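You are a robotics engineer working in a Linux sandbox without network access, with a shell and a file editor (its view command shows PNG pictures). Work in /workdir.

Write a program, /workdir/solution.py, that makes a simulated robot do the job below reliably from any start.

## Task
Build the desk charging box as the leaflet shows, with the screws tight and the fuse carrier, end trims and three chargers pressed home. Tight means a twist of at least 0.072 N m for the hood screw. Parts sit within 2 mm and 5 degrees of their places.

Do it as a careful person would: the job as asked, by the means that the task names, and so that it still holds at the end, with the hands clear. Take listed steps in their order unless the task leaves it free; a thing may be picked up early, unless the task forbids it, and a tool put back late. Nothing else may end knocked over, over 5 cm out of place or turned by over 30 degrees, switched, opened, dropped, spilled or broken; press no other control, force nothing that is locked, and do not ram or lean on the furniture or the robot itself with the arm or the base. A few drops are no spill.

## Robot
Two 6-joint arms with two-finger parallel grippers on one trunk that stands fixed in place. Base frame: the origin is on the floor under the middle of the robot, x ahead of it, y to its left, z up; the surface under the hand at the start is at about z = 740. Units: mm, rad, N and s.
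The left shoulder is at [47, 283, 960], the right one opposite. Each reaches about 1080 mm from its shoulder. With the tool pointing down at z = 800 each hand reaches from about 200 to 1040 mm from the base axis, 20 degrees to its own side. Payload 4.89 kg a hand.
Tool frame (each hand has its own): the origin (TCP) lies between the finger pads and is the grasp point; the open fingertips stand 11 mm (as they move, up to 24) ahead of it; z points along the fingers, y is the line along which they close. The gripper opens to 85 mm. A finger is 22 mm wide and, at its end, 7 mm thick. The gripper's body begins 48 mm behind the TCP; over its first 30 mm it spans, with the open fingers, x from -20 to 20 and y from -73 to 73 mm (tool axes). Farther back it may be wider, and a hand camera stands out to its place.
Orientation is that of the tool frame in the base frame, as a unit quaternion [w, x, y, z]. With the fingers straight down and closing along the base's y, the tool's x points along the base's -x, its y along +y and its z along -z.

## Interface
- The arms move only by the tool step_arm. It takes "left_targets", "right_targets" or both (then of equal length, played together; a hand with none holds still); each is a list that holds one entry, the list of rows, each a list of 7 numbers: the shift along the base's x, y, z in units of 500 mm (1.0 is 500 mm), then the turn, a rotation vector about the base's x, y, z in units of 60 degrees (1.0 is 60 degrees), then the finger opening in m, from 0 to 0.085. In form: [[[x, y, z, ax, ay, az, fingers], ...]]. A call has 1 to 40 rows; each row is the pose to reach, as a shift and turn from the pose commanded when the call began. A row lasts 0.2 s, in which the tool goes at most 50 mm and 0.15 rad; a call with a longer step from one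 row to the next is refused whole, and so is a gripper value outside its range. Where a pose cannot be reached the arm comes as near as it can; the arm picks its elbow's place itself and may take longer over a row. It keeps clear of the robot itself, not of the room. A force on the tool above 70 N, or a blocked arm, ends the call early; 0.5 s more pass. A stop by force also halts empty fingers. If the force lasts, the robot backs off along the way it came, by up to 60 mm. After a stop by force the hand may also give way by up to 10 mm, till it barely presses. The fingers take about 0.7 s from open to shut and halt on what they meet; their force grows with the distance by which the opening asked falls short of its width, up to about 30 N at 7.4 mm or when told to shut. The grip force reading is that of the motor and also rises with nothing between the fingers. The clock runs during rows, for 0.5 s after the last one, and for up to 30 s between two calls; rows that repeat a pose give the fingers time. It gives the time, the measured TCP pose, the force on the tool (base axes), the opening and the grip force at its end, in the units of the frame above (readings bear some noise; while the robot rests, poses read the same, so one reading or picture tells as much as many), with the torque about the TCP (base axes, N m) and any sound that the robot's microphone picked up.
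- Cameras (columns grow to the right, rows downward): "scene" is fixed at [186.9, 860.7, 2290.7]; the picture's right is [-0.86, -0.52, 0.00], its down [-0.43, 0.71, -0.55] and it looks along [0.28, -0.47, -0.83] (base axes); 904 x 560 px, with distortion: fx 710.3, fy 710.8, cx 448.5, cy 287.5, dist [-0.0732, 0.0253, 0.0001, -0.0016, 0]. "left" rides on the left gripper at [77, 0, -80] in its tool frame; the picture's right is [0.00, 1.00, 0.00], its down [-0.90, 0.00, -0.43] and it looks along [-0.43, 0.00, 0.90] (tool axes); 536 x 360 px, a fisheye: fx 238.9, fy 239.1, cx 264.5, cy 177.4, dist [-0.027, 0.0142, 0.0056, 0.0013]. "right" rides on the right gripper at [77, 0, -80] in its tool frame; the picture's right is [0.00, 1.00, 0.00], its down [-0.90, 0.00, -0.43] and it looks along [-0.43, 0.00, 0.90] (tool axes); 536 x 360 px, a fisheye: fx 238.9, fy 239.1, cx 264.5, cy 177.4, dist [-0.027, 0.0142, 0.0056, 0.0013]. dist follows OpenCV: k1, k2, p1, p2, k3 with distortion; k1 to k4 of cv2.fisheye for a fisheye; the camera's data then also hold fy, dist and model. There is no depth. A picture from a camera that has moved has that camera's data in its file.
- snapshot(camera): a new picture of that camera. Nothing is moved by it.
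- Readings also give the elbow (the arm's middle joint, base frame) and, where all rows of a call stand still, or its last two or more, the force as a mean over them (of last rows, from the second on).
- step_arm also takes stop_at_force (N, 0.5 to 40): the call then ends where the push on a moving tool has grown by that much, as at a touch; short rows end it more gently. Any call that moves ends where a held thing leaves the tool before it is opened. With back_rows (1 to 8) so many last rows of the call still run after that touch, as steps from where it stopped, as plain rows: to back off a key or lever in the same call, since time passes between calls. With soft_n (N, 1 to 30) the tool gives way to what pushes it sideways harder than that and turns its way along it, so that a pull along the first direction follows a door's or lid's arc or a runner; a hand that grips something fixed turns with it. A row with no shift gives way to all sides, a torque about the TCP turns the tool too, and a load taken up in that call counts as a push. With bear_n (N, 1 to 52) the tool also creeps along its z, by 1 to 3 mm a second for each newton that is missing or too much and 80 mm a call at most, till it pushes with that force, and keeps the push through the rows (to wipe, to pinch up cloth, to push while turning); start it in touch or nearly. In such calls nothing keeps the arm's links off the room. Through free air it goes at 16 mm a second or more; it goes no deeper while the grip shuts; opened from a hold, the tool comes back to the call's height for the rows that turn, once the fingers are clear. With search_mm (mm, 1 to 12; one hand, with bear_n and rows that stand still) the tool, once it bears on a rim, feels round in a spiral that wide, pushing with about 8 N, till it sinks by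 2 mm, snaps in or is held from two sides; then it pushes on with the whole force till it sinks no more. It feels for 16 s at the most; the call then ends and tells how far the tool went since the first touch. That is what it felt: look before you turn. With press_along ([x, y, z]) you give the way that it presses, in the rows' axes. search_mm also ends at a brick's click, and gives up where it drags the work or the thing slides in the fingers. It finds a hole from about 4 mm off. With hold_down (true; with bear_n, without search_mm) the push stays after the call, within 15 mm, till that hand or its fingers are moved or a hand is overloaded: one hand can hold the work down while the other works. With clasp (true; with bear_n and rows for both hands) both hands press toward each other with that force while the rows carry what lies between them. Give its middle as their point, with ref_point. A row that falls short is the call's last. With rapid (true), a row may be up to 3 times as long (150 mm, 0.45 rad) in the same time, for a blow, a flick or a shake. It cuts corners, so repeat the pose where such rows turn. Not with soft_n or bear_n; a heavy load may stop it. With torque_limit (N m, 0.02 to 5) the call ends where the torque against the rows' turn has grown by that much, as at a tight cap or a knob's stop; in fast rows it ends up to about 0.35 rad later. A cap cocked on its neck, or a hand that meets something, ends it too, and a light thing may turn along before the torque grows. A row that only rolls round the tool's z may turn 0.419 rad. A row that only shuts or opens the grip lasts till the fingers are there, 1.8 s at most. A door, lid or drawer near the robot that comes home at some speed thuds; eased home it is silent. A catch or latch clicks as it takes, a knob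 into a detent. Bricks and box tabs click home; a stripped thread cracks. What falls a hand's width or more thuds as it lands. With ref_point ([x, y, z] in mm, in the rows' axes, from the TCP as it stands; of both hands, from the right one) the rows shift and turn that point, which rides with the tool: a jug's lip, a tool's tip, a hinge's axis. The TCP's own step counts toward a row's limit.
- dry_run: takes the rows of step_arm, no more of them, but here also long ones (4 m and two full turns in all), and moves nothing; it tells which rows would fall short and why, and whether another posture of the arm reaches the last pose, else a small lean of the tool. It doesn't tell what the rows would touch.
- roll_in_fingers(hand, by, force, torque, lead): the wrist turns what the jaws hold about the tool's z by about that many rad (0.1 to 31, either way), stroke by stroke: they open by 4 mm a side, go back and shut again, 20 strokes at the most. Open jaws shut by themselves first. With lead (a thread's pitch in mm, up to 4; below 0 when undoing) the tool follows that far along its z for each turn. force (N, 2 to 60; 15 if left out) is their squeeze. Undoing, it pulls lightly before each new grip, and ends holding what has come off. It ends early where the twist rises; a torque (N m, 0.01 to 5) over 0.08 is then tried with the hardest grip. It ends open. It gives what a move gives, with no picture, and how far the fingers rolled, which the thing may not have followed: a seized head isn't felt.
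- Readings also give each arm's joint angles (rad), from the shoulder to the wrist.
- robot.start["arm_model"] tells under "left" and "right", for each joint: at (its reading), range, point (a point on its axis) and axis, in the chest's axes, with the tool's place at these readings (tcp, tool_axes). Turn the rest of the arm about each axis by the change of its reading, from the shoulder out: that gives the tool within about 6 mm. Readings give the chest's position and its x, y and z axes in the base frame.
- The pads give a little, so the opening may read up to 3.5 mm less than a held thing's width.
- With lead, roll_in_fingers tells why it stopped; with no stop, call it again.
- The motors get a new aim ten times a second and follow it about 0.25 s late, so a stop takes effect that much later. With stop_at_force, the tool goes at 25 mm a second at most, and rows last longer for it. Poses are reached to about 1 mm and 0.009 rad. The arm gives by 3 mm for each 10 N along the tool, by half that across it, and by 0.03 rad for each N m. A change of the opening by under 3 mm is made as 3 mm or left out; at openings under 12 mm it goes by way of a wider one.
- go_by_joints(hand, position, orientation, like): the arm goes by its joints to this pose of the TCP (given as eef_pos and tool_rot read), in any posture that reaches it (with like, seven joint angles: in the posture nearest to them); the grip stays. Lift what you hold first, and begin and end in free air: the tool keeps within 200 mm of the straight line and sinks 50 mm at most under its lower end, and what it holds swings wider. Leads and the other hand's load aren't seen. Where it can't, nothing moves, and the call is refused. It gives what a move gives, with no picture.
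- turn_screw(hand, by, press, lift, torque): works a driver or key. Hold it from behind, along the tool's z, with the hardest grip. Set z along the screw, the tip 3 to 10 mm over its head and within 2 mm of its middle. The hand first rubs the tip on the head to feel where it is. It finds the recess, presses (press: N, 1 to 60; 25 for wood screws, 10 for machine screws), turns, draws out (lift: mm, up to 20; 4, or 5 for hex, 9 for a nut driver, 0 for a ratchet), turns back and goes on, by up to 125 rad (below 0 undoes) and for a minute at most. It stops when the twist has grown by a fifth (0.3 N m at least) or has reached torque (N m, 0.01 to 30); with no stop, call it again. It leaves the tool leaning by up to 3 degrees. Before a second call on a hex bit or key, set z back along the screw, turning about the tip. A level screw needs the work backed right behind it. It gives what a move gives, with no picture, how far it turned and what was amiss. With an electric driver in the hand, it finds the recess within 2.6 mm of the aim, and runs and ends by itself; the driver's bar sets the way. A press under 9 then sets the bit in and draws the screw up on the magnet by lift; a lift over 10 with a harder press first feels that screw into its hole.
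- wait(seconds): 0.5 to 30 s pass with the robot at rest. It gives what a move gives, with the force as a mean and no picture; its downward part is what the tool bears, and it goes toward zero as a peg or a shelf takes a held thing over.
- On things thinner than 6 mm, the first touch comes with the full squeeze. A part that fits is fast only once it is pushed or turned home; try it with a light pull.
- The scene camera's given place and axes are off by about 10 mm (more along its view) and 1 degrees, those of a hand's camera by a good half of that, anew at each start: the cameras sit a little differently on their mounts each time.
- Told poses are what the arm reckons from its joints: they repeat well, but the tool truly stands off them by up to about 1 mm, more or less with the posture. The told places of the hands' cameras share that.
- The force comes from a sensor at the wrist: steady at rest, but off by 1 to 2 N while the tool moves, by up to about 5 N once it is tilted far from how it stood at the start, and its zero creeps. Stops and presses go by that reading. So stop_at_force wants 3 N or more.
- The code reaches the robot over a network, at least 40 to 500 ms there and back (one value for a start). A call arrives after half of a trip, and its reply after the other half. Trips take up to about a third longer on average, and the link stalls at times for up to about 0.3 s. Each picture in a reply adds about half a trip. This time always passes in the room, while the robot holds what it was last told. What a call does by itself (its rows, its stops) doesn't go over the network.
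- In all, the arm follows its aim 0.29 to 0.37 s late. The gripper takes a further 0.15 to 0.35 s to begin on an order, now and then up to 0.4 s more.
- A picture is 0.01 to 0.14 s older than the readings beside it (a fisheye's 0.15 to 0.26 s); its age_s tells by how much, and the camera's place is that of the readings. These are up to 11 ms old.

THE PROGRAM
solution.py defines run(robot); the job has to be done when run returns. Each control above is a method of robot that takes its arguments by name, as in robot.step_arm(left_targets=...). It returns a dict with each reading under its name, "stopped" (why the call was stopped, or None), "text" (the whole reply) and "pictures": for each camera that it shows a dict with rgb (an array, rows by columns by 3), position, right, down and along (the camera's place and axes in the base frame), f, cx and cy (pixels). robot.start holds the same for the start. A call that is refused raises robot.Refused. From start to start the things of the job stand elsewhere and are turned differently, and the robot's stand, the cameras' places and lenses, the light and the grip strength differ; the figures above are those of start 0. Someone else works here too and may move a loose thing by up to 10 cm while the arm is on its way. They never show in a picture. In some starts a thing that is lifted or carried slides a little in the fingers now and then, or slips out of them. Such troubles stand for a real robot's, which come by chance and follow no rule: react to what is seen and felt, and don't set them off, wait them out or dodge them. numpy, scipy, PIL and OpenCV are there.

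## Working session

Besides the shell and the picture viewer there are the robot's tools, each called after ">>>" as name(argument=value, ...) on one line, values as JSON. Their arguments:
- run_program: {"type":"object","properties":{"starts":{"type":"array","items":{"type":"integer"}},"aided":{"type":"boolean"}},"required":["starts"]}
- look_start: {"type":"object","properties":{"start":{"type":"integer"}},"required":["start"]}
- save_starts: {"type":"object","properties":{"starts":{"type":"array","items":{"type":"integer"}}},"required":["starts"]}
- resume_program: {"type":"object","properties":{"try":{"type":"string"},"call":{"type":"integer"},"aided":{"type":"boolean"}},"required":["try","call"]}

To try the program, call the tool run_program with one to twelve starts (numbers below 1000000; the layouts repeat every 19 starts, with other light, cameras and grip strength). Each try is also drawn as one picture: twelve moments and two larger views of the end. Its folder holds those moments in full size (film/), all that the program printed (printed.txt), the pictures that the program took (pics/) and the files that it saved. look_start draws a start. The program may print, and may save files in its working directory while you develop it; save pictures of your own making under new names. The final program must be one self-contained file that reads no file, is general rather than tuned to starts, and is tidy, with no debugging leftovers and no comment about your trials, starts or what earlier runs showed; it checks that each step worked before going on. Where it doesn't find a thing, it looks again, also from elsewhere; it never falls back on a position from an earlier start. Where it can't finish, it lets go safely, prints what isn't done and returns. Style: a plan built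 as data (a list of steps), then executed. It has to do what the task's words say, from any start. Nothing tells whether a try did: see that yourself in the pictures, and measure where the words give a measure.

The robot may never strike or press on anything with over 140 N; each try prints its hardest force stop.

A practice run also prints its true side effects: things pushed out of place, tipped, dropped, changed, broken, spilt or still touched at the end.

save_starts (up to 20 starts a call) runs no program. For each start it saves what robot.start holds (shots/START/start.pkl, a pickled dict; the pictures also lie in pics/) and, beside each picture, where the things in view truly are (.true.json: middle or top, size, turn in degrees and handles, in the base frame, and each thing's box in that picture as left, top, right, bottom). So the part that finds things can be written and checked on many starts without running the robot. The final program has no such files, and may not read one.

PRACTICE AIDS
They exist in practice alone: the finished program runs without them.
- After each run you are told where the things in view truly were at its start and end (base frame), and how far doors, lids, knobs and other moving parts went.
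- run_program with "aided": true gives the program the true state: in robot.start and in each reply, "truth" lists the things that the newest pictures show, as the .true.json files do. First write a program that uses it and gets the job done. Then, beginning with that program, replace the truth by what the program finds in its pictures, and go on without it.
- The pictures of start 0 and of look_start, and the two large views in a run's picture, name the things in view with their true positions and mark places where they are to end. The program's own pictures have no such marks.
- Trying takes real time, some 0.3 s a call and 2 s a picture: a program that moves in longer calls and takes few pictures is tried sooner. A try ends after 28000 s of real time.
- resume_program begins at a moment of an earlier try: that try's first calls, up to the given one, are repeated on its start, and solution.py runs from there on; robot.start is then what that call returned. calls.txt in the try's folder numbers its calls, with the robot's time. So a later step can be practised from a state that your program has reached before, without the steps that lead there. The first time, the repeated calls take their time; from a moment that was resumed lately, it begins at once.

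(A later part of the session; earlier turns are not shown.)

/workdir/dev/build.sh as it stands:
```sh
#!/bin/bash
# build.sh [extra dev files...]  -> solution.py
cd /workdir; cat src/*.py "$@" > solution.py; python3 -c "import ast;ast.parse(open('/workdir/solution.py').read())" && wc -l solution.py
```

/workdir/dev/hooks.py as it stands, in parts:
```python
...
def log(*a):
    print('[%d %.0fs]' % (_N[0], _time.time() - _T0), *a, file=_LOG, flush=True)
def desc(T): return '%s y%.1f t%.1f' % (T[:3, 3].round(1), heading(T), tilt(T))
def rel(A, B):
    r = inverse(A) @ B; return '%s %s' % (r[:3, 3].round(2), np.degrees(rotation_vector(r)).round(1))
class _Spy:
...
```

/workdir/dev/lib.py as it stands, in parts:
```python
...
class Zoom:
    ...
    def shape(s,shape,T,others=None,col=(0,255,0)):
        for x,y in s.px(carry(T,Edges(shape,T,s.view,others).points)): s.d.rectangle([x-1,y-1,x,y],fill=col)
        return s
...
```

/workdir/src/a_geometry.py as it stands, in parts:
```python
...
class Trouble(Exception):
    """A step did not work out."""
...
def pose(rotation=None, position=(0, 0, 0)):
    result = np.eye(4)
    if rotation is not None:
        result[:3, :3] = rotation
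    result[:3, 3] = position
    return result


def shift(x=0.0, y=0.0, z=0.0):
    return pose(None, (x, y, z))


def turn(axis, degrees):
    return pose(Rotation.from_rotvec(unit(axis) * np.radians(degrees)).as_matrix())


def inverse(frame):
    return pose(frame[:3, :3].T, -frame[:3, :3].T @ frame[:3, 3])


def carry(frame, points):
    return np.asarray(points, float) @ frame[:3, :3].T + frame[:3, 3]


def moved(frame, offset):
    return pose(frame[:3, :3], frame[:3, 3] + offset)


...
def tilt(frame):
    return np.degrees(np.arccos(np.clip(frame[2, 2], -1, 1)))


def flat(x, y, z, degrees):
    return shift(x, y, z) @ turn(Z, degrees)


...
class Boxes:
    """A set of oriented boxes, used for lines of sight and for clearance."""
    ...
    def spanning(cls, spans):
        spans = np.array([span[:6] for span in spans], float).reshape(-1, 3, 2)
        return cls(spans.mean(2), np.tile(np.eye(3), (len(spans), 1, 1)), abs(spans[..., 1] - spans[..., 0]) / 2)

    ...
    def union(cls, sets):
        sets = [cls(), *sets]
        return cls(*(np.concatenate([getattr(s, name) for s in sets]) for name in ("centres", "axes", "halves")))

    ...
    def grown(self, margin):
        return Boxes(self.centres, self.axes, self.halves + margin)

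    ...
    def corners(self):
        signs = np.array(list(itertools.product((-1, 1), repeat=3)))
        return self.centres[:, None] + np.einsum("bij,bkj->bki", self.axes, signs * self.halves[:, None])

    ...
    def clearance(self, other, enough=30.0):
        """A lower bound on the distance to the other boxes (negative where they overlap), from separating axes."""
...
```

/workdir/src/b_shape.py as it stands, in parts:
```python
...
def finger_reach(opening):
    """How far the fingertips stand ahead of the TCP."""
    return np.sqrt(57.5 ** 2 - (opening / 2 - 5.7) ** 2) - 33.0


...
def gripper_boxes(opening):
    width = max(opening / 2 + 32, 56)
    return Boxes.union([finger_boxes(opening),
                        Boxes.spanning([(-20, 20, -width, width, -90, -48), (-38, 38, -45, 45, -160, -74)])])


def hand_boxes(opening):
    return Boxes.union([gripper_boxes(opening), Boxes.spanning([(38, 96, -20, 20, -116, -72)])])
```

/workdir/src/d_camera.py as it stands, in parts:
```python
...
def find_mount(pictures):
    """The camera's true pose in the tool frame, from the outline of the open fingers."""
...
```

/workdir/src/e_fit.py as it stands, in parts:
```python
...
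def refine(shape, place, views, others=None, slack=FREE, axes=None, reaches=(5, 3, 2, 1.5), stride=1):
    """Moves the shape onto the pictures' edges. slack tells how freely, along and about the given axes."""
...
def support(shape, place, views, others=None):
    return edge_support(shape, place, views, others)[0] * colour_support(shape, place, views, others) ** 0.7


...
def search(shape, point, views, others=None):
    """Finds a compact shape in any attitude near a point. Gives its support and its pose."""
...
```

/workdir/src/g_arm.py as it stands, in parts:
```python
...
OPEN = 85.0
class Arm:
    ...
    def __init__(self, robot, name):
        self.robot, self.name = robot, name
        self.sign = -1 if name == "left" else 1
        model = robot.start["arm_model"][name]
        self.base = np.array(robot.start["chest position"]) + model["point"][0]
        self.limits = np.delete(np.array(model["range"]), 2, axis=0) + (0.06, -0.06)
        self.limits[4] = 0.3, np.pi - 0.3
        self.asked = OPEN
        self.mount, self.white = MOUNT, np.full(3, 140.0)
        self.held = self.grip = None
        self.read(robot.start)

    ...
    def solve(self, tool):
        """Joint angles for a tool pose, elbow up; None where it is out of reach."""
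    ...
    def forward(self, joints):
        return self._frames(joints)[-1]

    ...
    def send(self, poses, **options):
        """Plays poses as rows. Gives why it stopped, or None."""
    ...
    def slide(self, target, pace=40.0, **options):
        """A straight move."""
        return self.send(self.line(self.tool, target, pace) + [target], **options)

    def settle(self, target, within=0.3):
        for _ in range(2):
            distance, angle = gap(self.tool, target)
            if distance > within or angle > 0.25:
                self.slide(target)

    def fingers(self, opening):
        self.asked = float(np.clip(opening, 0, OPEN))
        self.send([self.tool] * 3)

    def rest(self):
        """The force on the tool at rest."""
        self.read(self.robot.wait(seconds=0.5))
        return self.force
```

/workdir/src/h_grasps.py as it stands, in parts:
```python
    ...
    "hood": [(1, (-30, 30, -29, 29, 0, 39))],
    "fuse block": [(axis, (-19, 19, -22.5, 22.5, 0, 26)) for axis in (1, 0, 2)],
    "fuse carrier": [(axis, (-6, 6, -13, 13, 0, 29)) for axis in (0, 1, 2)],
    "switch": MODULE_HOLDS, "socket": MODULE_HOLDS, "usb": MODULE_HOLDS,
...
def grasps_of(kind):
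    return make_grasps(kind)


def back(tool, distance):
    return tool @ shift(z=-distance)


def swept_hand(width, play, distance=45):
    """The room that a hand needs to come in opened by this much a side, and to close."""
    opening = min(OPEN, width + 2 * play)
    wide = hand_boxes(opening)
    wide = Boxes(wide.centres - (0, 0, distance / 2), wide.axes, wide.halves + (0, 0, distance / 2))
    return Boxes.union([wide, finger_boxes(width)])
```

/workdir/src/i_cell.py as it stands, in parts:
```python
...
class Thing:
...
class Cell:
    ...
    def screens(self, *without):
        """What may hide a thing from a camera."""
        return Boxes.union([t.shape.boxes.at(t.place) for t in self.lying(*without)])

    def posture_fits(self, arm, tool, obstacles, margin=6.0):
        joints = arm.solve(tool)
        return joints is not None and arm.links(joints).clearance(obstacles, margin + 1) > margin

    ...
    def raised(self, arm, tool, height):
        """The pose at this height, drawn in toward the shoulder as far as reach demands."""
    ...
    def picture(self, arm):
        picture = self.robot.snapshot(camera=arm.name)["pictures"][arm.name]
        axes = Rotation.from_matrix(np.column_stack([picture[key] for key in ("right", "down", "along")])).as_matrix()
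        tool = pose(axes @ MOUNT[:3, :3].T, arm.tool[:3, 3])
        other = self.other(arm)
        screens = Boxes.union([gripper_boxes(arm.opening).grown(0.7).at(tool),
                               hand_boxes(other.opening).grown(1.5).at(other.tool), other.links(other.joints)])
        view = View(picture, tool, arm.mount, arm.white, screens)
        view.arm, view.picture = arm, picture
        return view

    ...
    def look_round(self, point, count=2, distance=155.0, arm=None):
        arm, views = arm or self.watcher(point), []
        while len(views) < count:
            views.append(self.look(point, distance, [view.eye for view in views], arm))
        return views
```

```bash
cd /workdir; cat > src/k_hands.py <<'E'


# ---------------------------------------------------------------- taking, handing over and setting down

IN_FINGERS = (1.5, 0.2, 1.5, 0.01, 0.03, 0.01)
ON_TABLE = (5, 5, 0.8, 0.004, 0.004, 0.1)


@dataclass(eq=False)
class Pick:
    arm: Arm
    grasp: Grasp
    play: float
    cost: float
    lean: float = 0.0

    def tool(self, place):
        tip = shift(z=finger_reach(self.grasp.width) - 8)
        return place @ self.grasp.tool @ tip @ turn(X, self.lean) @ inverse(tip)


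def awkwardness(arm, tool):
    joints = arm.solve(tool)
    return (180 - tilt(tool)) / 90 + 0.05 * abs(joints[5]) + 0.3 * (abs(joints[5]) > 2.7) + max(0.0, 0.4 - joints[2])


class Hands(Cell):
    """Picks things up, passes them from hand to hand and sets them down."""

    def pick_with(self, arm, thing, grasp, obstacles, lean=0.0):
        """The way to take the thing with this grasp, or None."""
        pick = Pick(arm, grasp, 0.0, 0.0, lean)
        tool = pick.tool(thing.place)
        if tilt(tool) < 105 or not all(self.posture_fits(arm, way, obstacles) for way in (tool, back(tool, 35))):
            return None
        for play in (7.0, 4.5, 3.0):
            room = swept_hand(grasp.width, play).at(tool).clearance(obstacles, 5)
            if room > 1.5:
                pick.play = play + abs(lean) / 4
                pick.cost = grasp.cost + awkwardness(arm, tool) + (7 - play) / 12 + (5 - room) / 12 + abs(lean) / 10
                return pick
        return None

    def release_play(self, arm, grasp, target, obstacles):
        """How far the fingers may open with the thing at its target; None if the hand does not fit there."""
        tool = target @ grasp.tool
        ways = tool, moved(tool, 45 * Z), back(tool, 35)
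        if tilt(tool) < 105 or not all(self.posture_fits(arm, way, obstacles) for way in ways):
            return None
        for play in (4.0, 2.5):
            if swept_hand(grasp.width, play).at(tool).clearance(obstacles, 5) > 1.2:
                return play
        return None

    def picks(self, thing, arms, grasps, lean=0.0):
        obstacles = self.obstacles(thing)
        found = (self.pick_with(arm, thing, grasp, obstacles, lean) for arm in arms for grasp in grasps)
        return sorted((pick for pick in found if pick), key=lambda pick: pick.cost)

    def holds_for(self, thing, target, slant):
        """Hands and grasps that can set the thing at its target, the best first."""
        obstacles, found = self.obstacles(thing), []
        for arm, grasp in itertools.product(self.arms, grasps_of(thing.kind)):
            play = self.release_play(arm, grasp, target, obstacles) if grasp.slant < slant else None
            if play:
                cost = grasp.cost + awkwardness(arm, target @ grasp.tool) + (4 - play) / 10
                found.append(Pick(arm, grasp, play, cost))
        return sorted(found, key=lambda hold: hold.cost)

    def close_on(self, thing, pick):
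        arm, width = pick.arm, pick.grasp.width
        tool = pick.tool(thing.place)
        outside = max(0.0, finger_reach(width) - carry(inverse(tool) @ thing.place, thing.shape.bulk.corners())[..., 2].min())
        stopped = arm.slide(back(tool, min(outside + 6, gap(arm.tool, tool)[0])))
        stopped = stopped or arm.slide(tool, pace=5, stop_at_force=7)
        if stopped and gap(arm.tool, tool)[0] > 2.5:
            arm.slide(back(tool, 45))
            raise Trouble(f"the fingers met something on their way to the {thing.kind}")
        if not stopped:
            arm.settle(tool, 0.5)
        arm.fingers(0)
        if not max(width - 4.5, 0.8) < arm.opening < width + 2:
            arm.fingers(width + 2 * pick.play)
            arm.slide(back(tool, 45))
            raise Trouble(f"the fingers did not close on the {thing.kind}")
        arm.held, arm.grip, arm.width = thing, pick.grasp.tool, width

    def take(self, thing, pick):
        arm = pick.arm
        arm.asked = min(OPEN, pick.grasp.width + 2 * pick.play)
        tool, obstacles = pick.tool(thing.place), self.obstacles(thing)
        self.go(arm, next(back(tool, d) for d in (65, 50, 35) if d == 35 or self.posture_fits(arm, back(tool, d), obstacles)))
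        view, others = self.picture(arm), self.screens(thing)
        views = [view] + [old for old in thing.views if old.arm is arm]
        thing.place = refine(thing.shape, thing.place, views, others, (2, 2, 1.5, 0.03, 0.03, 0.05), reaches=(3, 2, 1.5))
        self.close_on(thing, pick)
        self.lift(arm, 35)

    def lift(self, arm, height):
        arm.slide(arm.forward(self.raised(arm, arm.tool, arm.tool[2, 3] + height)), pace=15)

    def check_hold(self, arm, view=None):
        """Makes sure that the thing is still in the fingers, and finds how it sits there."""
        thing = arm.held
        if not max(arm.width - 4.5, 0.8) < arm.opening < arm.width + 2:
            arm.held = None
            raise Trouble(f"the {thing.kind} left the fingers")
        view = view or self.picture(arm)
        place = refine(thing.shape, view.tool @ inverse(arm.grip), [view], None, IN_FINGERS, view.tool)
        arm.grip = inverse(place) @ view.tool
        return support(thing.shape, place, [view])

    def let_go(self, arm, play):
        thing = arm.held
        thing.place, thing.views = arm.tool @ inverse(arm.grip), []
        arm.fingers(arm.width + 2 * play)
        arm.held = None
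        self.back_out(arm, 40)

    def back_out(self, arm, distance):
        for way in (distance, 0.75 * distance, 0.5 * distance):
            if arm.solve(back(arm.tool, way)) is not None:
                return arm.slide(back(arm.tool, way), pace=20)
        return self.lift(arm, distance)

    # ---- from hand to hand

    def meeting(self, thing, giver, grip, width, taker):
        """A pose of the thing at which both hands can hold it, or None."""
        held, wanted = grip, taker.grasp.tool
        giving = Boxes.union([hand_boxes(width), swept_hand(width, 4)]).at(held)
        if giving.clearance(swept_hand(taker.grasp.width, 5).at(wanted), 5) < 2:
            return None
        obstacles, trials = self.obstacles(thing), []
        for attitude, x in itertools.product(ATTITUDES, (480, 600)):
            place = pose(attitude, (x, 0, 1000)) @ shift(*-thing.shape.middle)
            tools = (giver, place @ held), (taker.arm, place @ wanted)
            if min(tilt(tool) for _, tool in tools) < 65:
                continue
            postures = [arm.solve(tool) for arm, tool in tools]
            if all(joints is not None for joints in postures):
                cost = sum(((180 - tilt(tool)) / 90) ** 2 + 0.3 * (joints[4] - np.pi / 2) ** 2 + 0.03 * joints[5] ** 2
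                           for (_, tool), joints in zip(tools, postures))
                trials.append((cost, place, tools, postures))
        for _, place, tools, postures in sorted(trials, key=lambda trial: trial[0])[:60]:
            links = [arm.links(joints) for (arm, _), joints in zip(tools, postures)]
            hands = [hand_boxes(OPEN).at(tool) for _, tool in tools]
            if (links[0].clearance(links[1], 60) > 45
                    and all(a.clearance(b, 30) > 20 for a, b in zip(links, hands[::-1]))
                    and Boxes.union([*hands, thing.shape.bulk.at(place)]).clearance(obstacles) > 25
                    and all(self.posture_fits(arm, back(tool, d), obstacles, 20) for arm, tool in tools for d in (0, 80))):
                return place
        return None

    def hand_over(self, giver, taker, place):
        thing, arm = giver.held, taker.arm
        self.go(giver, place @ giver.grip)
        self.check_hold(giver)
        thing.place = giver.tool @ inverse(giver.grip)
        arm.asked = min(OPEN, taker.grasp.width + 10)
        self.go(arm, back(thing.place @ taker.grasp.tool, 70), alone=False)
        view = self.picture(arm)
        view.screens = Boxes.union([gripper_boxes(a.opening).grown(0.7).at(a.tool) for a in self.arms])
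        thing.place = refine(thing.shape, thing.place, [view], None, (2, 2, 2, 0.02, 0.02, 0.02))
        self.close_on(thing, Pick(arm, taker.grasp, 5.0, 0.0))
        giver.fingers(giver.width + 8)
        giver.held = None
        self.back_out(giver, 70)
        self.check_hold(arm)


ATTITUDES = Rotation.random(1500, random_state=0).as_matrix()
E
sed -i 's/        self.held = self.grip = None/        self.held = self.grip = self.width = None/' src/g_arm.py
cat > dev/e1.py <<'E'

def known0(c):
    add = lambda k, T: c.things.append(Thing(k, T))
    add('foot', flat(672.4, 4.7, 740, -94.1)); add('hood', flat(933.4, -15, 752, -90))
    for k, x in (('green', 797), ('brown', 833), ('blue', 869)): add(k + ' bar', flat(x, -15, 762, -90))
    add('switch', flat(744.4, 365.2, 752, -91)); add('socket', flat(676.5, 358.9, 752, -128)); add('socket', flat(924.5, 361.5, 752, -175)); add('usb', flat(770, 297.7, 752, 105))
    for k, p in (('socket', (918, 203, 768)), ('fuse block', (685, 438, 761)), ('fuse carrier', (797, 226, 756))): add(k, shift(*p) @ shift(*-SHAPES[k].middle))
    for y in (-302, -397): add('trim', flat(746, y, 752, 0))
    for y in (-294.5, -362.5, -430.5): add('charger', flat(826, y, 754, -90))
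    add('driver', flat(933, -310, 740, -3)); add('stand', flat(932.5, -309, 740, 0)); add('rack', flat(688.9, -332.7, 752, -.4))
    c.room = Boxes.union([c.room, Boxes.spanning([(0, 2000, -800, -665, 700, 2000), (1200, 1300, -900, 900, 700, 2000)]),
        Boxes.spanning([(-137, 137, -102, 102, 0, 12)]).at(flat(798, 333.5, 740, 2.9)), Boxes.spanning([(780, 986, -210, 180, 740, 752), (664, 870, -467, -257, 740, 752)]),
        Boxes.spanning([(0, 10, -215, 215, 0, 330)]).at(shift(986, -15, 740) @ turn(Y, 15))])

def setup(robot):
    c = Hands(robot)
    for a in c.arms:
        p = robot.start['pictures'][a.name]; a.mount = find_mount([p])
    c.left.white = np.array([140., 142, 136]); c.right.white = np.array([157., 156, 148])
    return c

def examine(c, t, arm=None):
    t.views = c.look_round(t.centre, 2, arm=arm); o = c.screens(t); old = t.place
    if t.shape.radius < 50: sc, t.place = search(t.shape, t.centre, t.views, o)
    else: t.place = refine(t.shape, t.place, t.views, o, ON_TABLE); sc = support(t.shape, t.place, t.views, o)
    log('examine', t.kind, '%.2f' % sc, desc(t.place))

def fetch(c, t, targets, slant=1):
    examine(c, t)
    best = []
    for target in targets:
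        for h in c.holds_for(t, target, slant)[:16]:
            for p in c.picks(t, [h.arm], [h.grasp]): best.append((p.cost + h.cost, p, h, target))
    if best:
        _, p, h, target = min(best, key=lambda b: b[0]); log('direct', p.arm.name, p.grasp.width, desc(p.grasp.tool), p.play, h.play)
        c.take(t, p); log('hold', c.check_hold(p.arm), rel(p.grasp.tool, p.arm.grip)); return h, target
    for p in c.picks(t, c.arms, grasps_of(t.kind))[:60]:
        for target in targets:
            for h in [h for h in c.holds_for(t, target, slant) if h.arm is not p.arm][:8]:
                m = c.meeting(t, p.arm, p.grasp.tool, p.grasp.width, h)
                if m is not None:
                    log('handover', p.arm.name, p.grasp.width, desc(p.grasp.tool), 'to', h.grasp.width, desc(h.grasp.tool), 'at', desc(m))
                    c.take(t, p); log('hold', c.check_hold(p.arm), rel(p.grasp.tool, p.arm.grip))
                    c.hand_over(p.arm, h, m); log('hold', c.check_hold(h.arm), rel(h.grasp.tool, h.arm.grip)); return h, target
    raise Trouble('no way')

def fit(c, t, seat, engage, press=0, ref=None):
    foot = c.one('foot'); seats = [seat @ w for w in t.shape.twins]; targets = [foot.place @ s for s in seats]
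    h, target = fetch(c, t, targets); seat = inverse(foot.place) @ target; arm = h.arm
    c.go(arm, moved(foot.place @ seat @ arm.grip, Z * (engage + 22)))
    for up in (engage + 3, None):
        v = c.picture(arm); g0 = arm.grip; sc = c.check_hold(arm, v)
        r = ref or foot; old = r.place
        oth = Boxes.union([c.screens(r), t.shape.boxes.at(v.tool @ inverse(arm.grip))])
        r.place = refine(r.shape, r.place, [v], oth, ON_TABLE)
        log('hover: hold %.2f' % sc, rel(g0, arm.grip), 'ref %.2f' % support(r.shape, r.place, [v], oth), rel(old, r.place), desc(r.place))
        if ref: foot.place = r.place @ inverse(r.seat)
        for x in c.things:
            if x.seat is not None: x.place = foot.place @ x.seat
        goal = foot.place @ seat @ arm.grip
        arm.slide(moved(goal, Z * (engage + 3)), pace=10); arm.settle(moved(goal, Z * (engage + 3)))
    f0 = arm.rest()
    arm.slide(moved(goal, -Z * 4), pace=2, stop_at_force=5); log('first touch above seat', (arm.tool[:3, 3] - goal[:3, 3]).round(1), arm.rest() - f0)
    for n in ((8, 16, 24, 32) if press else (8,)):
        arm.send([arm.tool] * 10, bear_n=n); log('bear', n, (arm.tool[:3, 3] - goal[:3, 3]).round(1), arm.force - f0)
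    c.picture(arm)
    c.let_go(arm, h.play); t.seat = seat
    v = c.picture(arm); T = refine(t.shape, foot.place @ seat, [v], c.screens(t), (2, 2, 5, .03, .03, .03)); t.place = foot.place @ seat
    log('FITTED', t.kind, rel(t.place, T), 'truth', [(x['centre'], x['yaw'], x['tilt']) for x in c.robot.truth if np.linalg.norm(np.array(x['centre']) - t.centre) < 15])

def run(robot):
    robot = _Spy(robot); c = setup(robot); known0(c)
    try:
        for k in ('green', 'brown', 'blue'): fit(c, c.one(k + ' bar'), shift(34, LANES[k], 8), 7)
        fit(c, c.one('fuse block'), shift(FUSE_BAY, 0, 8), 7)
        fit(c, c.one('fuse carrier'), shift(FUSE_BAY, 0, 20), 14, 1)
        for t, x in zip([c.one('switch'), *c.all('socket'), c.one('usb')], BAYS): fit(c, t, shift(x, 0, 8), 20)
        fit(c, c.one('hood'), shift(9, 0, 8), 44)
    except Exception:
        log(_tb.format_exc()); print(_tb.format_exc()[-600:])
    _pickle.dump([(t.kind, t.place, t.seat) for t in c.things], open('things.pkl', 'wb'))
E
dev/build.sh dev/hooks.py dev/e1.py
```

```text
1460 solution.py
```

>>> run_program(starts=[0], aided=true)

```text
start 0: the program ran to its end; ended at 12 s after 6 calls; force stops 0; side effects: none; picture: runs/007_start0/film.png
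truly, at the start (base frame, mm): charging box foot middle [672.0, 4.0, 762.0], turned -94.0 degrees; green busbar middle [797.0, -15.0, 767.0], turned -90.0 degrees; brown busbar middle [833.0, -15.0, 771.0], turned -90.0 degrees; blue busbar middle [869.0, -15.0, 771.0], turned -90.0 degrees; fuse block middle [685.0, 438.0, 761.0], turned -110.0 degrees; switch module middle [744.0, 365.0, 774.0], turned -91.0 degrees; socket module middle [676.0, 358.0, 772.0], turned -128.0 degrees; socket module middle [924.0, 361.0, 772.0], turned -175.0 degrees; socket module middle [918.0, 203.0, 768.0], turned -79.0 degrees; usb module middle [769.0, 297.0, 772.0], turned 105.0 degrees; window hood middle [933.0, -15.0, 775.0], turned -90.0 degrees; fuse carrier middle [797.0, 226.0, 756.0], turned -87.0 degrees; hood screw middle [651.0, -459.0, 743.0], turned 125.0 degrees; end trim middle [746.0, -302.0, 758.0], turned 0.0 degrees; end trim middle [746.0, -397.0, 758.0], turned 0.0 degrees; cube charger middle [826.0, -295.0, 778.0], turned -90.0 degrees
truly, at the end (base frame, mm): charging box foot middle [672.0, 4.0, 762.0], turned -94.0 degrees; green busbar middle [797.0, -15.0, 767.0], turned -90.0 degrees; brown busbar middle [833.0, -15.0, 771.0], turned -90.0 degrees; blue busbar middle [869.0, -15.0, 771.0], turned -90.0 degrees; fuse block middle [685.0, 438.0, 761.0], turned -110.0 degrees; switch module middle [744.0, 365.0, 774.0], turned -91.0 degrees; socket module middle [676.0, 358.0, 772.0], turned -128.0 degrees; socket module middle [924.0, 361.0, 772.0], turned -175.0 degrees; socket module middle [918.0, 203.0, 768.0], turned -79.0 degrees; usb module middle [769.0, 297.0, 772.0], turned 105.0 degrees; window hood middle [933.0, -15.0, 775.0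], turned -90.0 degrees; fuse carrier middle [797.0, 226.0, 756.0], turned -87.0 degrees; hood screw middle [651.0, -459.0, 743.0], turned 125.0 degrees; end trim middle [746.0, -302.0, 758.0], turned 0.0 degrees; end trim middle [746.0, -397.0, 758.0], turned 0.0 degrees; cube charger middle [826.0, -295.0, 778.0], turned -90.0 degrees
Traceback (most recent call last):
  File "solution.py", line 1453, in run
    for k in ('green', 'brown', 'blue'): fit(c, c.one(k + ' bar'), shift(34, LANES[k], 8), 7)
                                         ~~~^^^^^^^^^^^^^^^^^^^^^^^^^^^^^^^^^^^^^^^^^^^^^^^^^
  File "solution.py", line 1428, in fit
    h, target = fetch(c, t, targets); seat = inverse(foot.place) @ target; arm = h.arm
                ~~~~~^^^^^^^^^^^^^^^
  File "solution.py", line 1424, in fetch
    raise Trouble('no way')
<run_path>.Trouble: no way
```

```bash
cd /workdir && ls && wc -l src/*.py dev/*.py && cat runs/007_start0/log.txt | head -50
```

```text
dev
pics
runs
shots
solution.py
src
start0
   170 src/a_geometry.py
   114 src/b_shape.py
    79 src/c_parts.py
   119 src/d_camera.py
   303 src/e_fit.py
   123 src/g_arm.py
    76 src/h_grasps.py
   187 src/i_cell.py
   172 src/k_hands.py
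    44 dev/ba.py
    35 dev/camlib.py
    35 dev/col.py
    81 dev/e1.py
    98 dev/gripfit.py
    16 dev/gripscan.py
    36 dev/hooks.py
    56 dev/lib.py
    26 dev/m1.py
    41 dev/m2.py
    33 dev/m3.py
    22 dev/m4.py
    26 dev/ortho.py
    28 dev/parfit.py
    17 dev/sheet.py
    16 dev/t_search.py
    23 dev/x1.py
    52 dev/x2.py
    11 dev/x3.py
    49 dev/xbase.py
  2088 total
[1 2s]     step_arm 10  l [400.0, 419.7, 1089.9] F[0.2, -0.4, -0.2] w85.3 g0.1 t 3.1  
[2 3s]     step_arm 10  r [808.2, -9.5, 842.1] F[0.4, -0.6, 0.2] w85.3 g0.1 t 6.0  
[3 4s]     picture 0 right
[4 7s]     step_arm 20  r [782.3, -40.2, 836.0] F[0.2, 0.0, 0.9] w85.3 g0.0 t 10.9  
[5 7s]     step_arm 2  r [779.8, -41.8, 837.0] F[0.2, 0.1, 1.2] w85.3 g0.1 t 12.1  
[6 9s]     picture 1 right
[6 9s] examine green bar 0.31 [796.5 -13.8 762.8] y-89.9 t0.0
[6 20s] Traceback (most recent call last):
  File "solution.py", line 1453, in run
    for k in ('green', 'brown', 'blue'): fit(c, c.one(k + ' bar'), shift(34, LANES[k], 8), 7)
                                         ~~~^^^^^^^^^^^^^^^^^^^^^^^^^^^^^^^^^^^^^^^^^^^^^^^^^
  File "solution.py", line 1428, in fit
    h, target = fetch(c, t, targets); seat = inverse(foot.place) @ target; arm = h.arm
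                ~~~~~^^^^^^^^^^^^^^^
  File "solution.py", line 1424, in fetch
    raise Trouble('no way')
<run_path>.Trouble: no way
```

```bash
cd /workdir && cat src/a_geometry.py src/b_shape.py src/c_parts.py
```

```text
"""Builds the desk charging box with two arms and their hand cameras.

Lengths are in mm, forces in N, and poses are 4 x 4 matrices in the base frame unless a name says otherwise.
"""
import functools
import itertools
from dataclasses import dataclass, field

import cv2
import numpy as np
from scipy import ndimage
from scipy.spatial.transform import Rotation

TABLE = 740.0
BOARD = 752.0
X, Y, Z = np.eye(3)


class Trouble(Exception):
    """A step did not work out."""


# ---------------------------------------------------------------- geometry

def unit(v):
    v = np.asarray(v, float)
    return v / (np.linalg.norm(v, axis=-1, keepdims=True) + 1e-12)


def pose(rotation=None, position=(0, 0, 0)):
    result = np.eye(4)
    if rotation is not None:
        result[:3, :3] = rotation
    result[:3, 3] = position
    return result


def shift(x=0.0, y=0.0, z=0.0):
    return pose(None, (x, y, z))


def turn(axis, degrees):
    return pose(Rotation.from_rotvec(unit(axis) * np.radians(degrees)).as_matrix())


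def inverse(frame):
    return pose(frame[:3, :3].T, -frame[:3, :3].T @ frame[:3, 3])


def carry(frame, points):
    return np.asarray(points, float) @ frame[:3, :3].T + frame[:3, 3]


def moved(frame, offset):
    return pose(frame[:3, :3], frame[:3, 3] + offset)


def twist(six):
    return pose(Rotation.from_rotvec(six[3:6]).as_matrix(), six[:3])


def rotation_vector(frame):
    return Rotation.from_matrix(frame[:3, :3]).as_rotvec()


def gap(a, b):
    """Distance in mm and angle in degrees between two poses."""
    relative = inverse(a) @ b
    return np.linalg.norm(relative[:3, 3]), np.degrees(np.linalg.norm(rotation_vector(relative)))


def between(a, b, share):
    swing = Rotation.from_rotvec(share * rotation_vector(b @ inverse(a))).as_matrix()
    return pose(swing @ a[:3, :3], a[:3, 3] + share * (b[:3, 3] - a[:3, 3]))


def heading(frame):
    return np.degrees(np.arctan2(frame[1, 0], frame[0, 0]))


def tilt(frame):
    return np.degrees(np.arccos(np.clip(frame[2, 2], -1, 1)))


def flat(x, y, z, degrees):
    return shift(x, y, z) @ turn(Z, degrees)


def grid(*axes):
    return np.stack(np.meshgrid(*axes, indexing="ij"), -1)


DOWN = turn(Y, 180)


class Boxes:
    """A set of oriented boxes, used for lines of sight and for clearance."""

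    def __init__(self, centres=(), axes=(), halves=()):
        self.centres = np.reshape(centres, (-1, 3)).astype(float)
        self.axes = np.reshape(axes, (-1, 3, 3)).astype(float)
        self.halves = np.reshape(halves, (-1, 3)).astype(float)

    @classmethod
    def spanning(cls, spans):
        spans = np.array([span[:6] for span in spans], float).reshape(-1, 3, 2)
        return cls(spans.mean(2), np.tile(np.eye(3), (len(spans), 1, 1)), abs(spans[..., 1] - spans[..., 0]) / 2)

    @classmethod
    def union(cls, sets):
        sets = [cls(), *sets]
        return cls(*(np.concatenate([getattr(s, name) for s in sets]) for name in ("centres", "axes", "halves")))

    def __len__(self):
        return len(self.centres)

    def at(self, frame):
        return Boxes(carry(frame, self.centres), frame[:3, :3] @ self.axes, self.halves)

    def grown(self, margin):
        return Boxes(self.centres, self.axes, self.halves + margin)

    def only(self, chosen):
        return Boxes(self.centres[chosen], self.axes[chosen], self.halves[chosen])

    def corners(self):
        signs = np.array(list(itertools.product((-1, 1), repeat=3)))
        return self.centres[:, None] + np.einsum("bij,bkj->bki", self.axes, signs * self.halves[:, None])

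    def distances(self, points):
        """Signed distance of each point from each box."""
        local = abs(np.einsum("pbi,bij->pbj", np.reshape(points, (-1, 1, 3)) - self.centres, self.axes)) - self.halves
        return np.linalg.norm(np.maximum(local, 0), axis=2) + np.minimum(local.max(2), 0)

    def hide(self, eye, points):
        """Tells for each point whether a box lies between it and the eye."""
        hidden = np.zeros(len(points), bool)
        if not len(self) or not len(points):
            return hidden
        rays = (points - eye).astype(np.float32)
        directions = unit(rays)
        toward = self.centres - eye
        reach, radius = np.linalg.norm(toward, axis=1), np.linalg.norm(self.halves, axis=1)
        grazing = np.where(reach > radius, np.sqrt(np.maximum(reach ** 2 - radius ** 2, 0)), -np.inf)
        ray, box = np.nonzero(directions @ toward.T >= grazing)
        start = -np.einsum("bi,bij->bj", toward, self.axes)[box]
        step = np.einsum("ni,nij->nj", rays[ray], self.axes[box])
        step = 1 / np.where(abs(step) < 1e-9, 1e-9, step)
        middle, width = -start * step, self.halves[box] * abs(step)
        enter, leave = (middle - width).max(1), (middle + width).min(1)
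        hidden[ray[(enter < leave) & (enter < 1) & (leave > 0)]] = True
        return hidden

    def clearance(self, other, enough=30.0):
        """A lower bound on the distance to the other boxes (negative where they overlap), from separating axes."""
        if not len(self) or not len(other):
            return enough
        near = other.distances(self.centres) - np.linalg.norm(self.halves, axis=1)[:, None] < enough
        i, j = np.nonzero(near)
        if not len(i):
            return enough
        a, b = self.axes[i].transpose(0, 2, 1), other.axes[j].transpose(0, 2, 1)
        crossed = np.cross(a[:, :, None], b[:, None]).reshape(-1, 9, 3)
        length = np.linalg.norm(crossed, axis=2, keepdims=True)
        crossed = np.where(length > 0.05, crossed / np.maximum(length, 0.05), a[:, :1])
        normals = np.concatenate([a, b, crossed], 1)
        apart = abs(normals @ (other.centres[j] - self.centres[i])[..., None])
        apart -= abs(normals @ self.axes[i]) @ self.halves[i][..., None]
        apart -= abs(normals @ other.axes[j]) @ other.halves[j][..., None]
        return min(enough, apart[..., 0].max(1).min())


class Shape:
    """A part's look: coloured boxes, patches painted on them and round holes in faces that look up.

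    A box is (x0, x1, y0, y1, z0, z1, colour), followed by the radius of its edges if these are rounded.
    """

    def __init__(self, solids, paints=(), rings=(), twins=(), spacing=1.5, bulk=None):
        self.boxes = Boxes.spanning(solids)
        corners = self.boxes.corners().reshape(-1, 3)
        self.low, self.high = corners.min(0), corners.max(0)
        self.middle, self.radius = (self.low + self.high) / 2, np.linalg.norm(self.high - self.low) / 2
        self.bulk = self.boxes if bulk is None else Boxes.spanning(bulk)
        self.twins = [np.eye(4), *twins]
        self.spacing = spacing
        self.colours = sorted({item[6] for item in (*solids, *paints)})
        self.items = [(np.sort(np.reshape(item[:6], (3, 2))), 1 + self.colours.index(item[6]), index >= len(solids))
                      for index, item in enumerate((*solids, *paints))]
        self._trace_edges(rings)
        self._round_edges([solid for solid in solids if len(solid) > 7])
        self._cover_faces(rings)

    def _label(self, points):
        labels = np.zeros(points.shape[:-1], int)
        for span, colour, is_paint in self.items:
            inside = ((points > span[:, 0]) & (points < span[:, 1])).all(-1)
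            labels[inside & (labels > 0) if is_paint else inside] = colour
        return labels

    @staticmethod
    def _steps(span, spacing):
        count = max(1, round((span[1] - span[0]) / spacing))
        return span[0] + (np.arange(count) + 0.5) * (span[1] - span[0]) / count

    def _trace_edges(self, rings):
        points, alongs, outs, marks = [], [], [], []
        for axis in range(3):
            u, v = np.eye(3)[(axis + 1) % 3], np.eye(3)[(axis + 2) % 3]
            around = np.array([u + v, v - u, -u - v, u - v])
            found = np.concatenate([
                grid(*[self._steps(span[k], self.spacing) if k == axis else span[k] for k in range(3)]).reshape(-1, 3)
                for span, _, _ in self.items])
            cell = np.where(np.arange(3) == axis, self.spacing, 0.01)
            found = found[np.unique(np.round(found / cell), axis=0, return_index=True)[1]]
            labels = self._label(found[:, None] + 0.05 * around)
            filled = (labels > 0).sum(1)
            mixed = labels.max(1) != np.where(labels > 0, labels, 99).min(1)
            real = (filled % 2 == 1) | ((filled == 2) & mixed)
            points.append(found[real])
            alongs.append(np.tile(np.eye(3)[axis], (real.sum(), 1)))
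            outs.append(unit((labels[real] == 0) @ around))
            marks.append(np.where(mixed, 2.0, np.where(filled == 3, 0.4, 1.0))[real])
        for x, y, z, radius in rings:
            angle = np.linspace(0, 2 * np.pi, 14, endpoint=False)
            spoke = np.stack([np.cos(angle), np.sin(angle), 0 * angle], 1)
            points.append((x, y, z) + radius * spoke)
            alongs.append(np.cross(Z, spoke))
            outs.append(np.tile(Z, (len(angle), 1)))
            marks.append(np.ones(len(angle)))
        self.points, self.alongs, self.outs, self.marks = map(np.concatenate, (points, alongs, outs, marks))

    def _round_edges(self, solids):
        self.radii = np.zeros(len(self.points))
        for solid in solids:
            box, radius = Boxes.spanning([solid]), solid[7]
            depth = box.halves[0] - abs(self.points - box.centres[0])
            on_edge = ((abs(depth) < 0.01).sum(1) == 2) & (depth > -0.01).all(1)
            self.radii[on_edge] = radius
            self.marks[on_edge & (depth.max(1) < radius)] = 0

    def _cover_faces(self, rings):
        points, normals = [], []
        for (span, _, _), axis, side in itertools.product(self.items, range(3), range(2)):
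            found = grid(*[span[k, side:side + 1] if k == axis else self._steps(span[k], 2.5 * self.spacing)
                           for k in range(3)]).reshape(-1, 3)
            points.append(found)
            normals.append(np.tile(np.eye(3)[axis] * (2 * side - 1), (len(found), 1)))
        points, normals = np.concatenate(points), np.concatenate(normals)
        labels = self._label(points - 0.05 * normals)
        bare = (labels > 0) & (self._label(points + 0.05 * normals) == 0)
        for x, y, z, radius in rings:
            bare &= np.linalg.norm(points - (x, y, z), axis=1) > radius + 1
        self.skin, self.normals, self.tints = points[bare], normals[bare], labels[bare] - 1

    def apart(self, a, b):
        """How far two poses of this shape are apart, as far as can be told."""
        return min((gap(a @ twin, b) for twin in self.twins), key=lambda pair: pair[0] + pair[1])


def finger_reach(opening):
    """How far the fingertips stand ahead of the TCP."""
    return np.sqrt(57.5 ** 2 - (opening / 2 - 5.7) ** 2) - 33.0


def finger_boxes(opening):
    inner, tip = opening / 2, finger_reach(opening)
    spans = []
    for side in (-1, 1):
        spans += [(-11, 11, side * inner, side * (inner + 7.5), tip - 37.5, tip),
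                  (-7.5, 7.5, side * (inner + 7.5), side * (inner + 13.6), tip - 42, tip - 8),
                  (-19.5, 19.5, side * inner, side * (inner + 15), tip - 62, tip - 39),
                  (-13.5, 13.5, side * (inner + 15), side * (inner + 32), tip - 62, tip - 44)]
    return Boxes.spanning(spans)


def gripper_boxes(opening):
    width = max(opening / 2 + 32, 56)
    return Boxes.union([finger_boxes(opening),
                        Boxes.spanning([(-20, 20, -width, width, -90, -48), (-38, 38, -45, 45, -160, -74)])])


def hand_boxes(opening):
    return Boxes.union([gripper_boxes(opening), Boxes.spanning([(38, 96, -20, 20, -116, -72)])])


# ---------------------------------------------------------------- the parts

HALF_TURN = turn(Z, 180)
BAYS = (-70, -18, 34, 86, 138)
POSTS = (-160, 178)
FUSE_BAY = -118.5
FLOOR = 8.0
LANES = {"green": 0.0, "brown": -12.5, "blue": 12.5}
SIDES = (-1, 1)


def patch(x0, x1, y0, y1, z, colour):
    return x0, x1, y0, y1, z - 0.3, z, colour


def foot_shape():
    solids = [(-196, 196, -34, 34, 0, 8, "black", 2), (-195.5, -174.5, -17, 17, 8, 32.5, "black")]
    solids += [(-143, 166, side * 23.7, side * 25, 8, 14.7, "black") for side in SIDES]
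    solids += [(x - 1.75, x + 1.75, -23.7, 23.7, 8, 14.7, "black") for x in (-141, -96, 164)]
    solids += [(x + 24.25, x + 27.75, side * near, side * far, 8, 14.7, "black")
               for x in BAYS[:4] for side in SIDES for near, far in ((3.5, 9), (16, 23.7))]
    solids += [(x - 7.8, x + 7.8, -22.8, 22.8, 8, 44, "black") for x in POSTS]
    return Shape(solids, [patch(14, 54, y - 2.2, y + 2.2, 8, colour) for colour, y in LANES.items()],
                 [(x, 15 * side, 44, 2.7) for x in POSTS for side in SIDES], spacing=2.5,
                 bulk=[*solids[:2], (-143, 166, -25, 25, 8, 14.7), *solids[-2:]])


def hood_shape():
    ribs = [-182, -135.5, -119.5, *[x - 9 + 21 * side for x in BAYS for side in SIDES], 182]
    solids = [(x0, x1, -21, 21, 36, 39, "grey") for x0, x1 in zip(ribs[::2], ribs[1::2])]
    for side in SIDES:
        solids += [(-182, 182, side * 26.5, side * 29, 0, 39, "grey"), (-182, 182, side * 21, side * 26.5, 36, 39, "grey"),
                   (side * 179.5, side * 182, -26.5, 26.5, 0, 36, "grey"),
                   (-135.5, -119.5, side * 14.8, side * 21, 36, 39, "grey"),
                   (side * 166, side * 172, -3, 3, 39, 46, "grey", 2.9)]
    return Shape(solids, rings=[(169 * a, 15 * b, 39, 2.8) for a in SIDES for b in SIDES], spacing=2.5,
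                 bulk=[(-182, 182, -29, 29, 0, 39), *[solid for solid in solids if len(solid) > 7]])


def module_shape(colour, extras=(), holes=(), twins=()):
    solids = [(-22.4, 22.4, -22.4, 22.4, 20, 36, colour), (-19.7, 19.7, -19.7, 19.7, 36, 41, colour), *extras]
    solids += [(-22.4, 22.4, side * 19.1, side * 22.4, 0, 20, colour) for side in SIDES]
    return Shape(solids, [patch(*hole, 41, "hole") for hole in holes], twins=twins)


def bar_shape(colour, height):
    return Shape([(-126.5, 126.5, -2.5, 2.5, 0, height, colour)], twins=[HALF_TURN], spacing=3)


PINS = ((-2.4, 2.4, 7, 15.8), (7.45, 14.75, -12.2, -7.4), (-14.75, -7.45, -12.2, -7.4))
SHAPES = {
    "foot": foot_shape(),
    "hood": hood_shape(),
    "green bar": bar_shape("green", 10),
    "brown bar": bar_shape("brown", 18),
    "blue bar": bar_shape("blue", 18),
    "fuse block": Shape([(-19, 19, -22.5, 22.5, 0, 26, "orange")], [patch(-6.5, 6.5, -13.5, 13.5, 26, "hole")],
                        [(13 * side, y, 26, 2.6) for side in SIDES for y in (-13, 0, 13)], [HALF_TURN]),
    "fuse carrier": Shape([(-6, 6, -13, 13, 0, 29, "red", 2.5)],
                          [(6 * a, 5.7 * a, 5 * b, 11 * b, 1.5, 9, "steel") for a in SIDES for b in SIDES],
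                          twins=[HALF_TURN], spacing=1),
    "switch": module_shape("black", [(-8, 8, -13, 13, 41, 45, "red")], twins=[HALF_TURN]),
    "socket": module_shape("white", holes=PINS),
    "usb": module_shape("blue", holes=[(2.8 * side, 15.1 * side, -2.6, 2.6) for side in SIDES], twins=[HALF_TURN]),
    "trim": Shape([(-11, 11, -28, 28, 0, 12, "black")], twins=[HALF_TURN]),
    "charger": Shape([(-21.5, 21.5, -22, 22, 20, 48, "white", 4),
                      *[(x0 + 0.4, x1 - 0.4, y0 + 0.4, y1 - 0.4, 0 if y0 > 0 else 3, 20, "brass") for x0, x1, y0, y1 in PINS]],
                     [patch(-6.4, 6.4, -14, -8.8, 48, "blue")]),
    "screw": Shape([(-2.1, 2.1, -2.1, 2.1, 0, 12, "brass", 2.05), (-4.3, 4.3, -4.3, 4.3, 12, 16, "brass", 4.25)],
                   rings=[(0, 0, 14, 4.3)], spacing=1),
    "driver": Shape([(-22, 22, -19, 19, 118, 227, "blue", 6), (-12, 12, -12, 12, 94, 118, "black", 11.9),
                     (-31, -12, -3.7, 3.7, 105, 113, "red")],
                    [*[(-11, 11, 19 * side, 18.7 * side, 128, 196, "black") for side in SIDES],
                     patch(-5, 5, -1, 1, 227, "white"), patch(-1, 1, -5, 5, 227, "white")], spacing=2),
    "stand": Shape([(-34, 34, -51, 51, 0, 70, "wood")], rings=[(0, 0, 70, 4)], twins=[HALF_TURN], spacing=2),
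    "rack": Shape([(-12, 12, -63, 63, 0, 6.5, "wood")], twins=[HALF_TURN], spacing=2),
}
```

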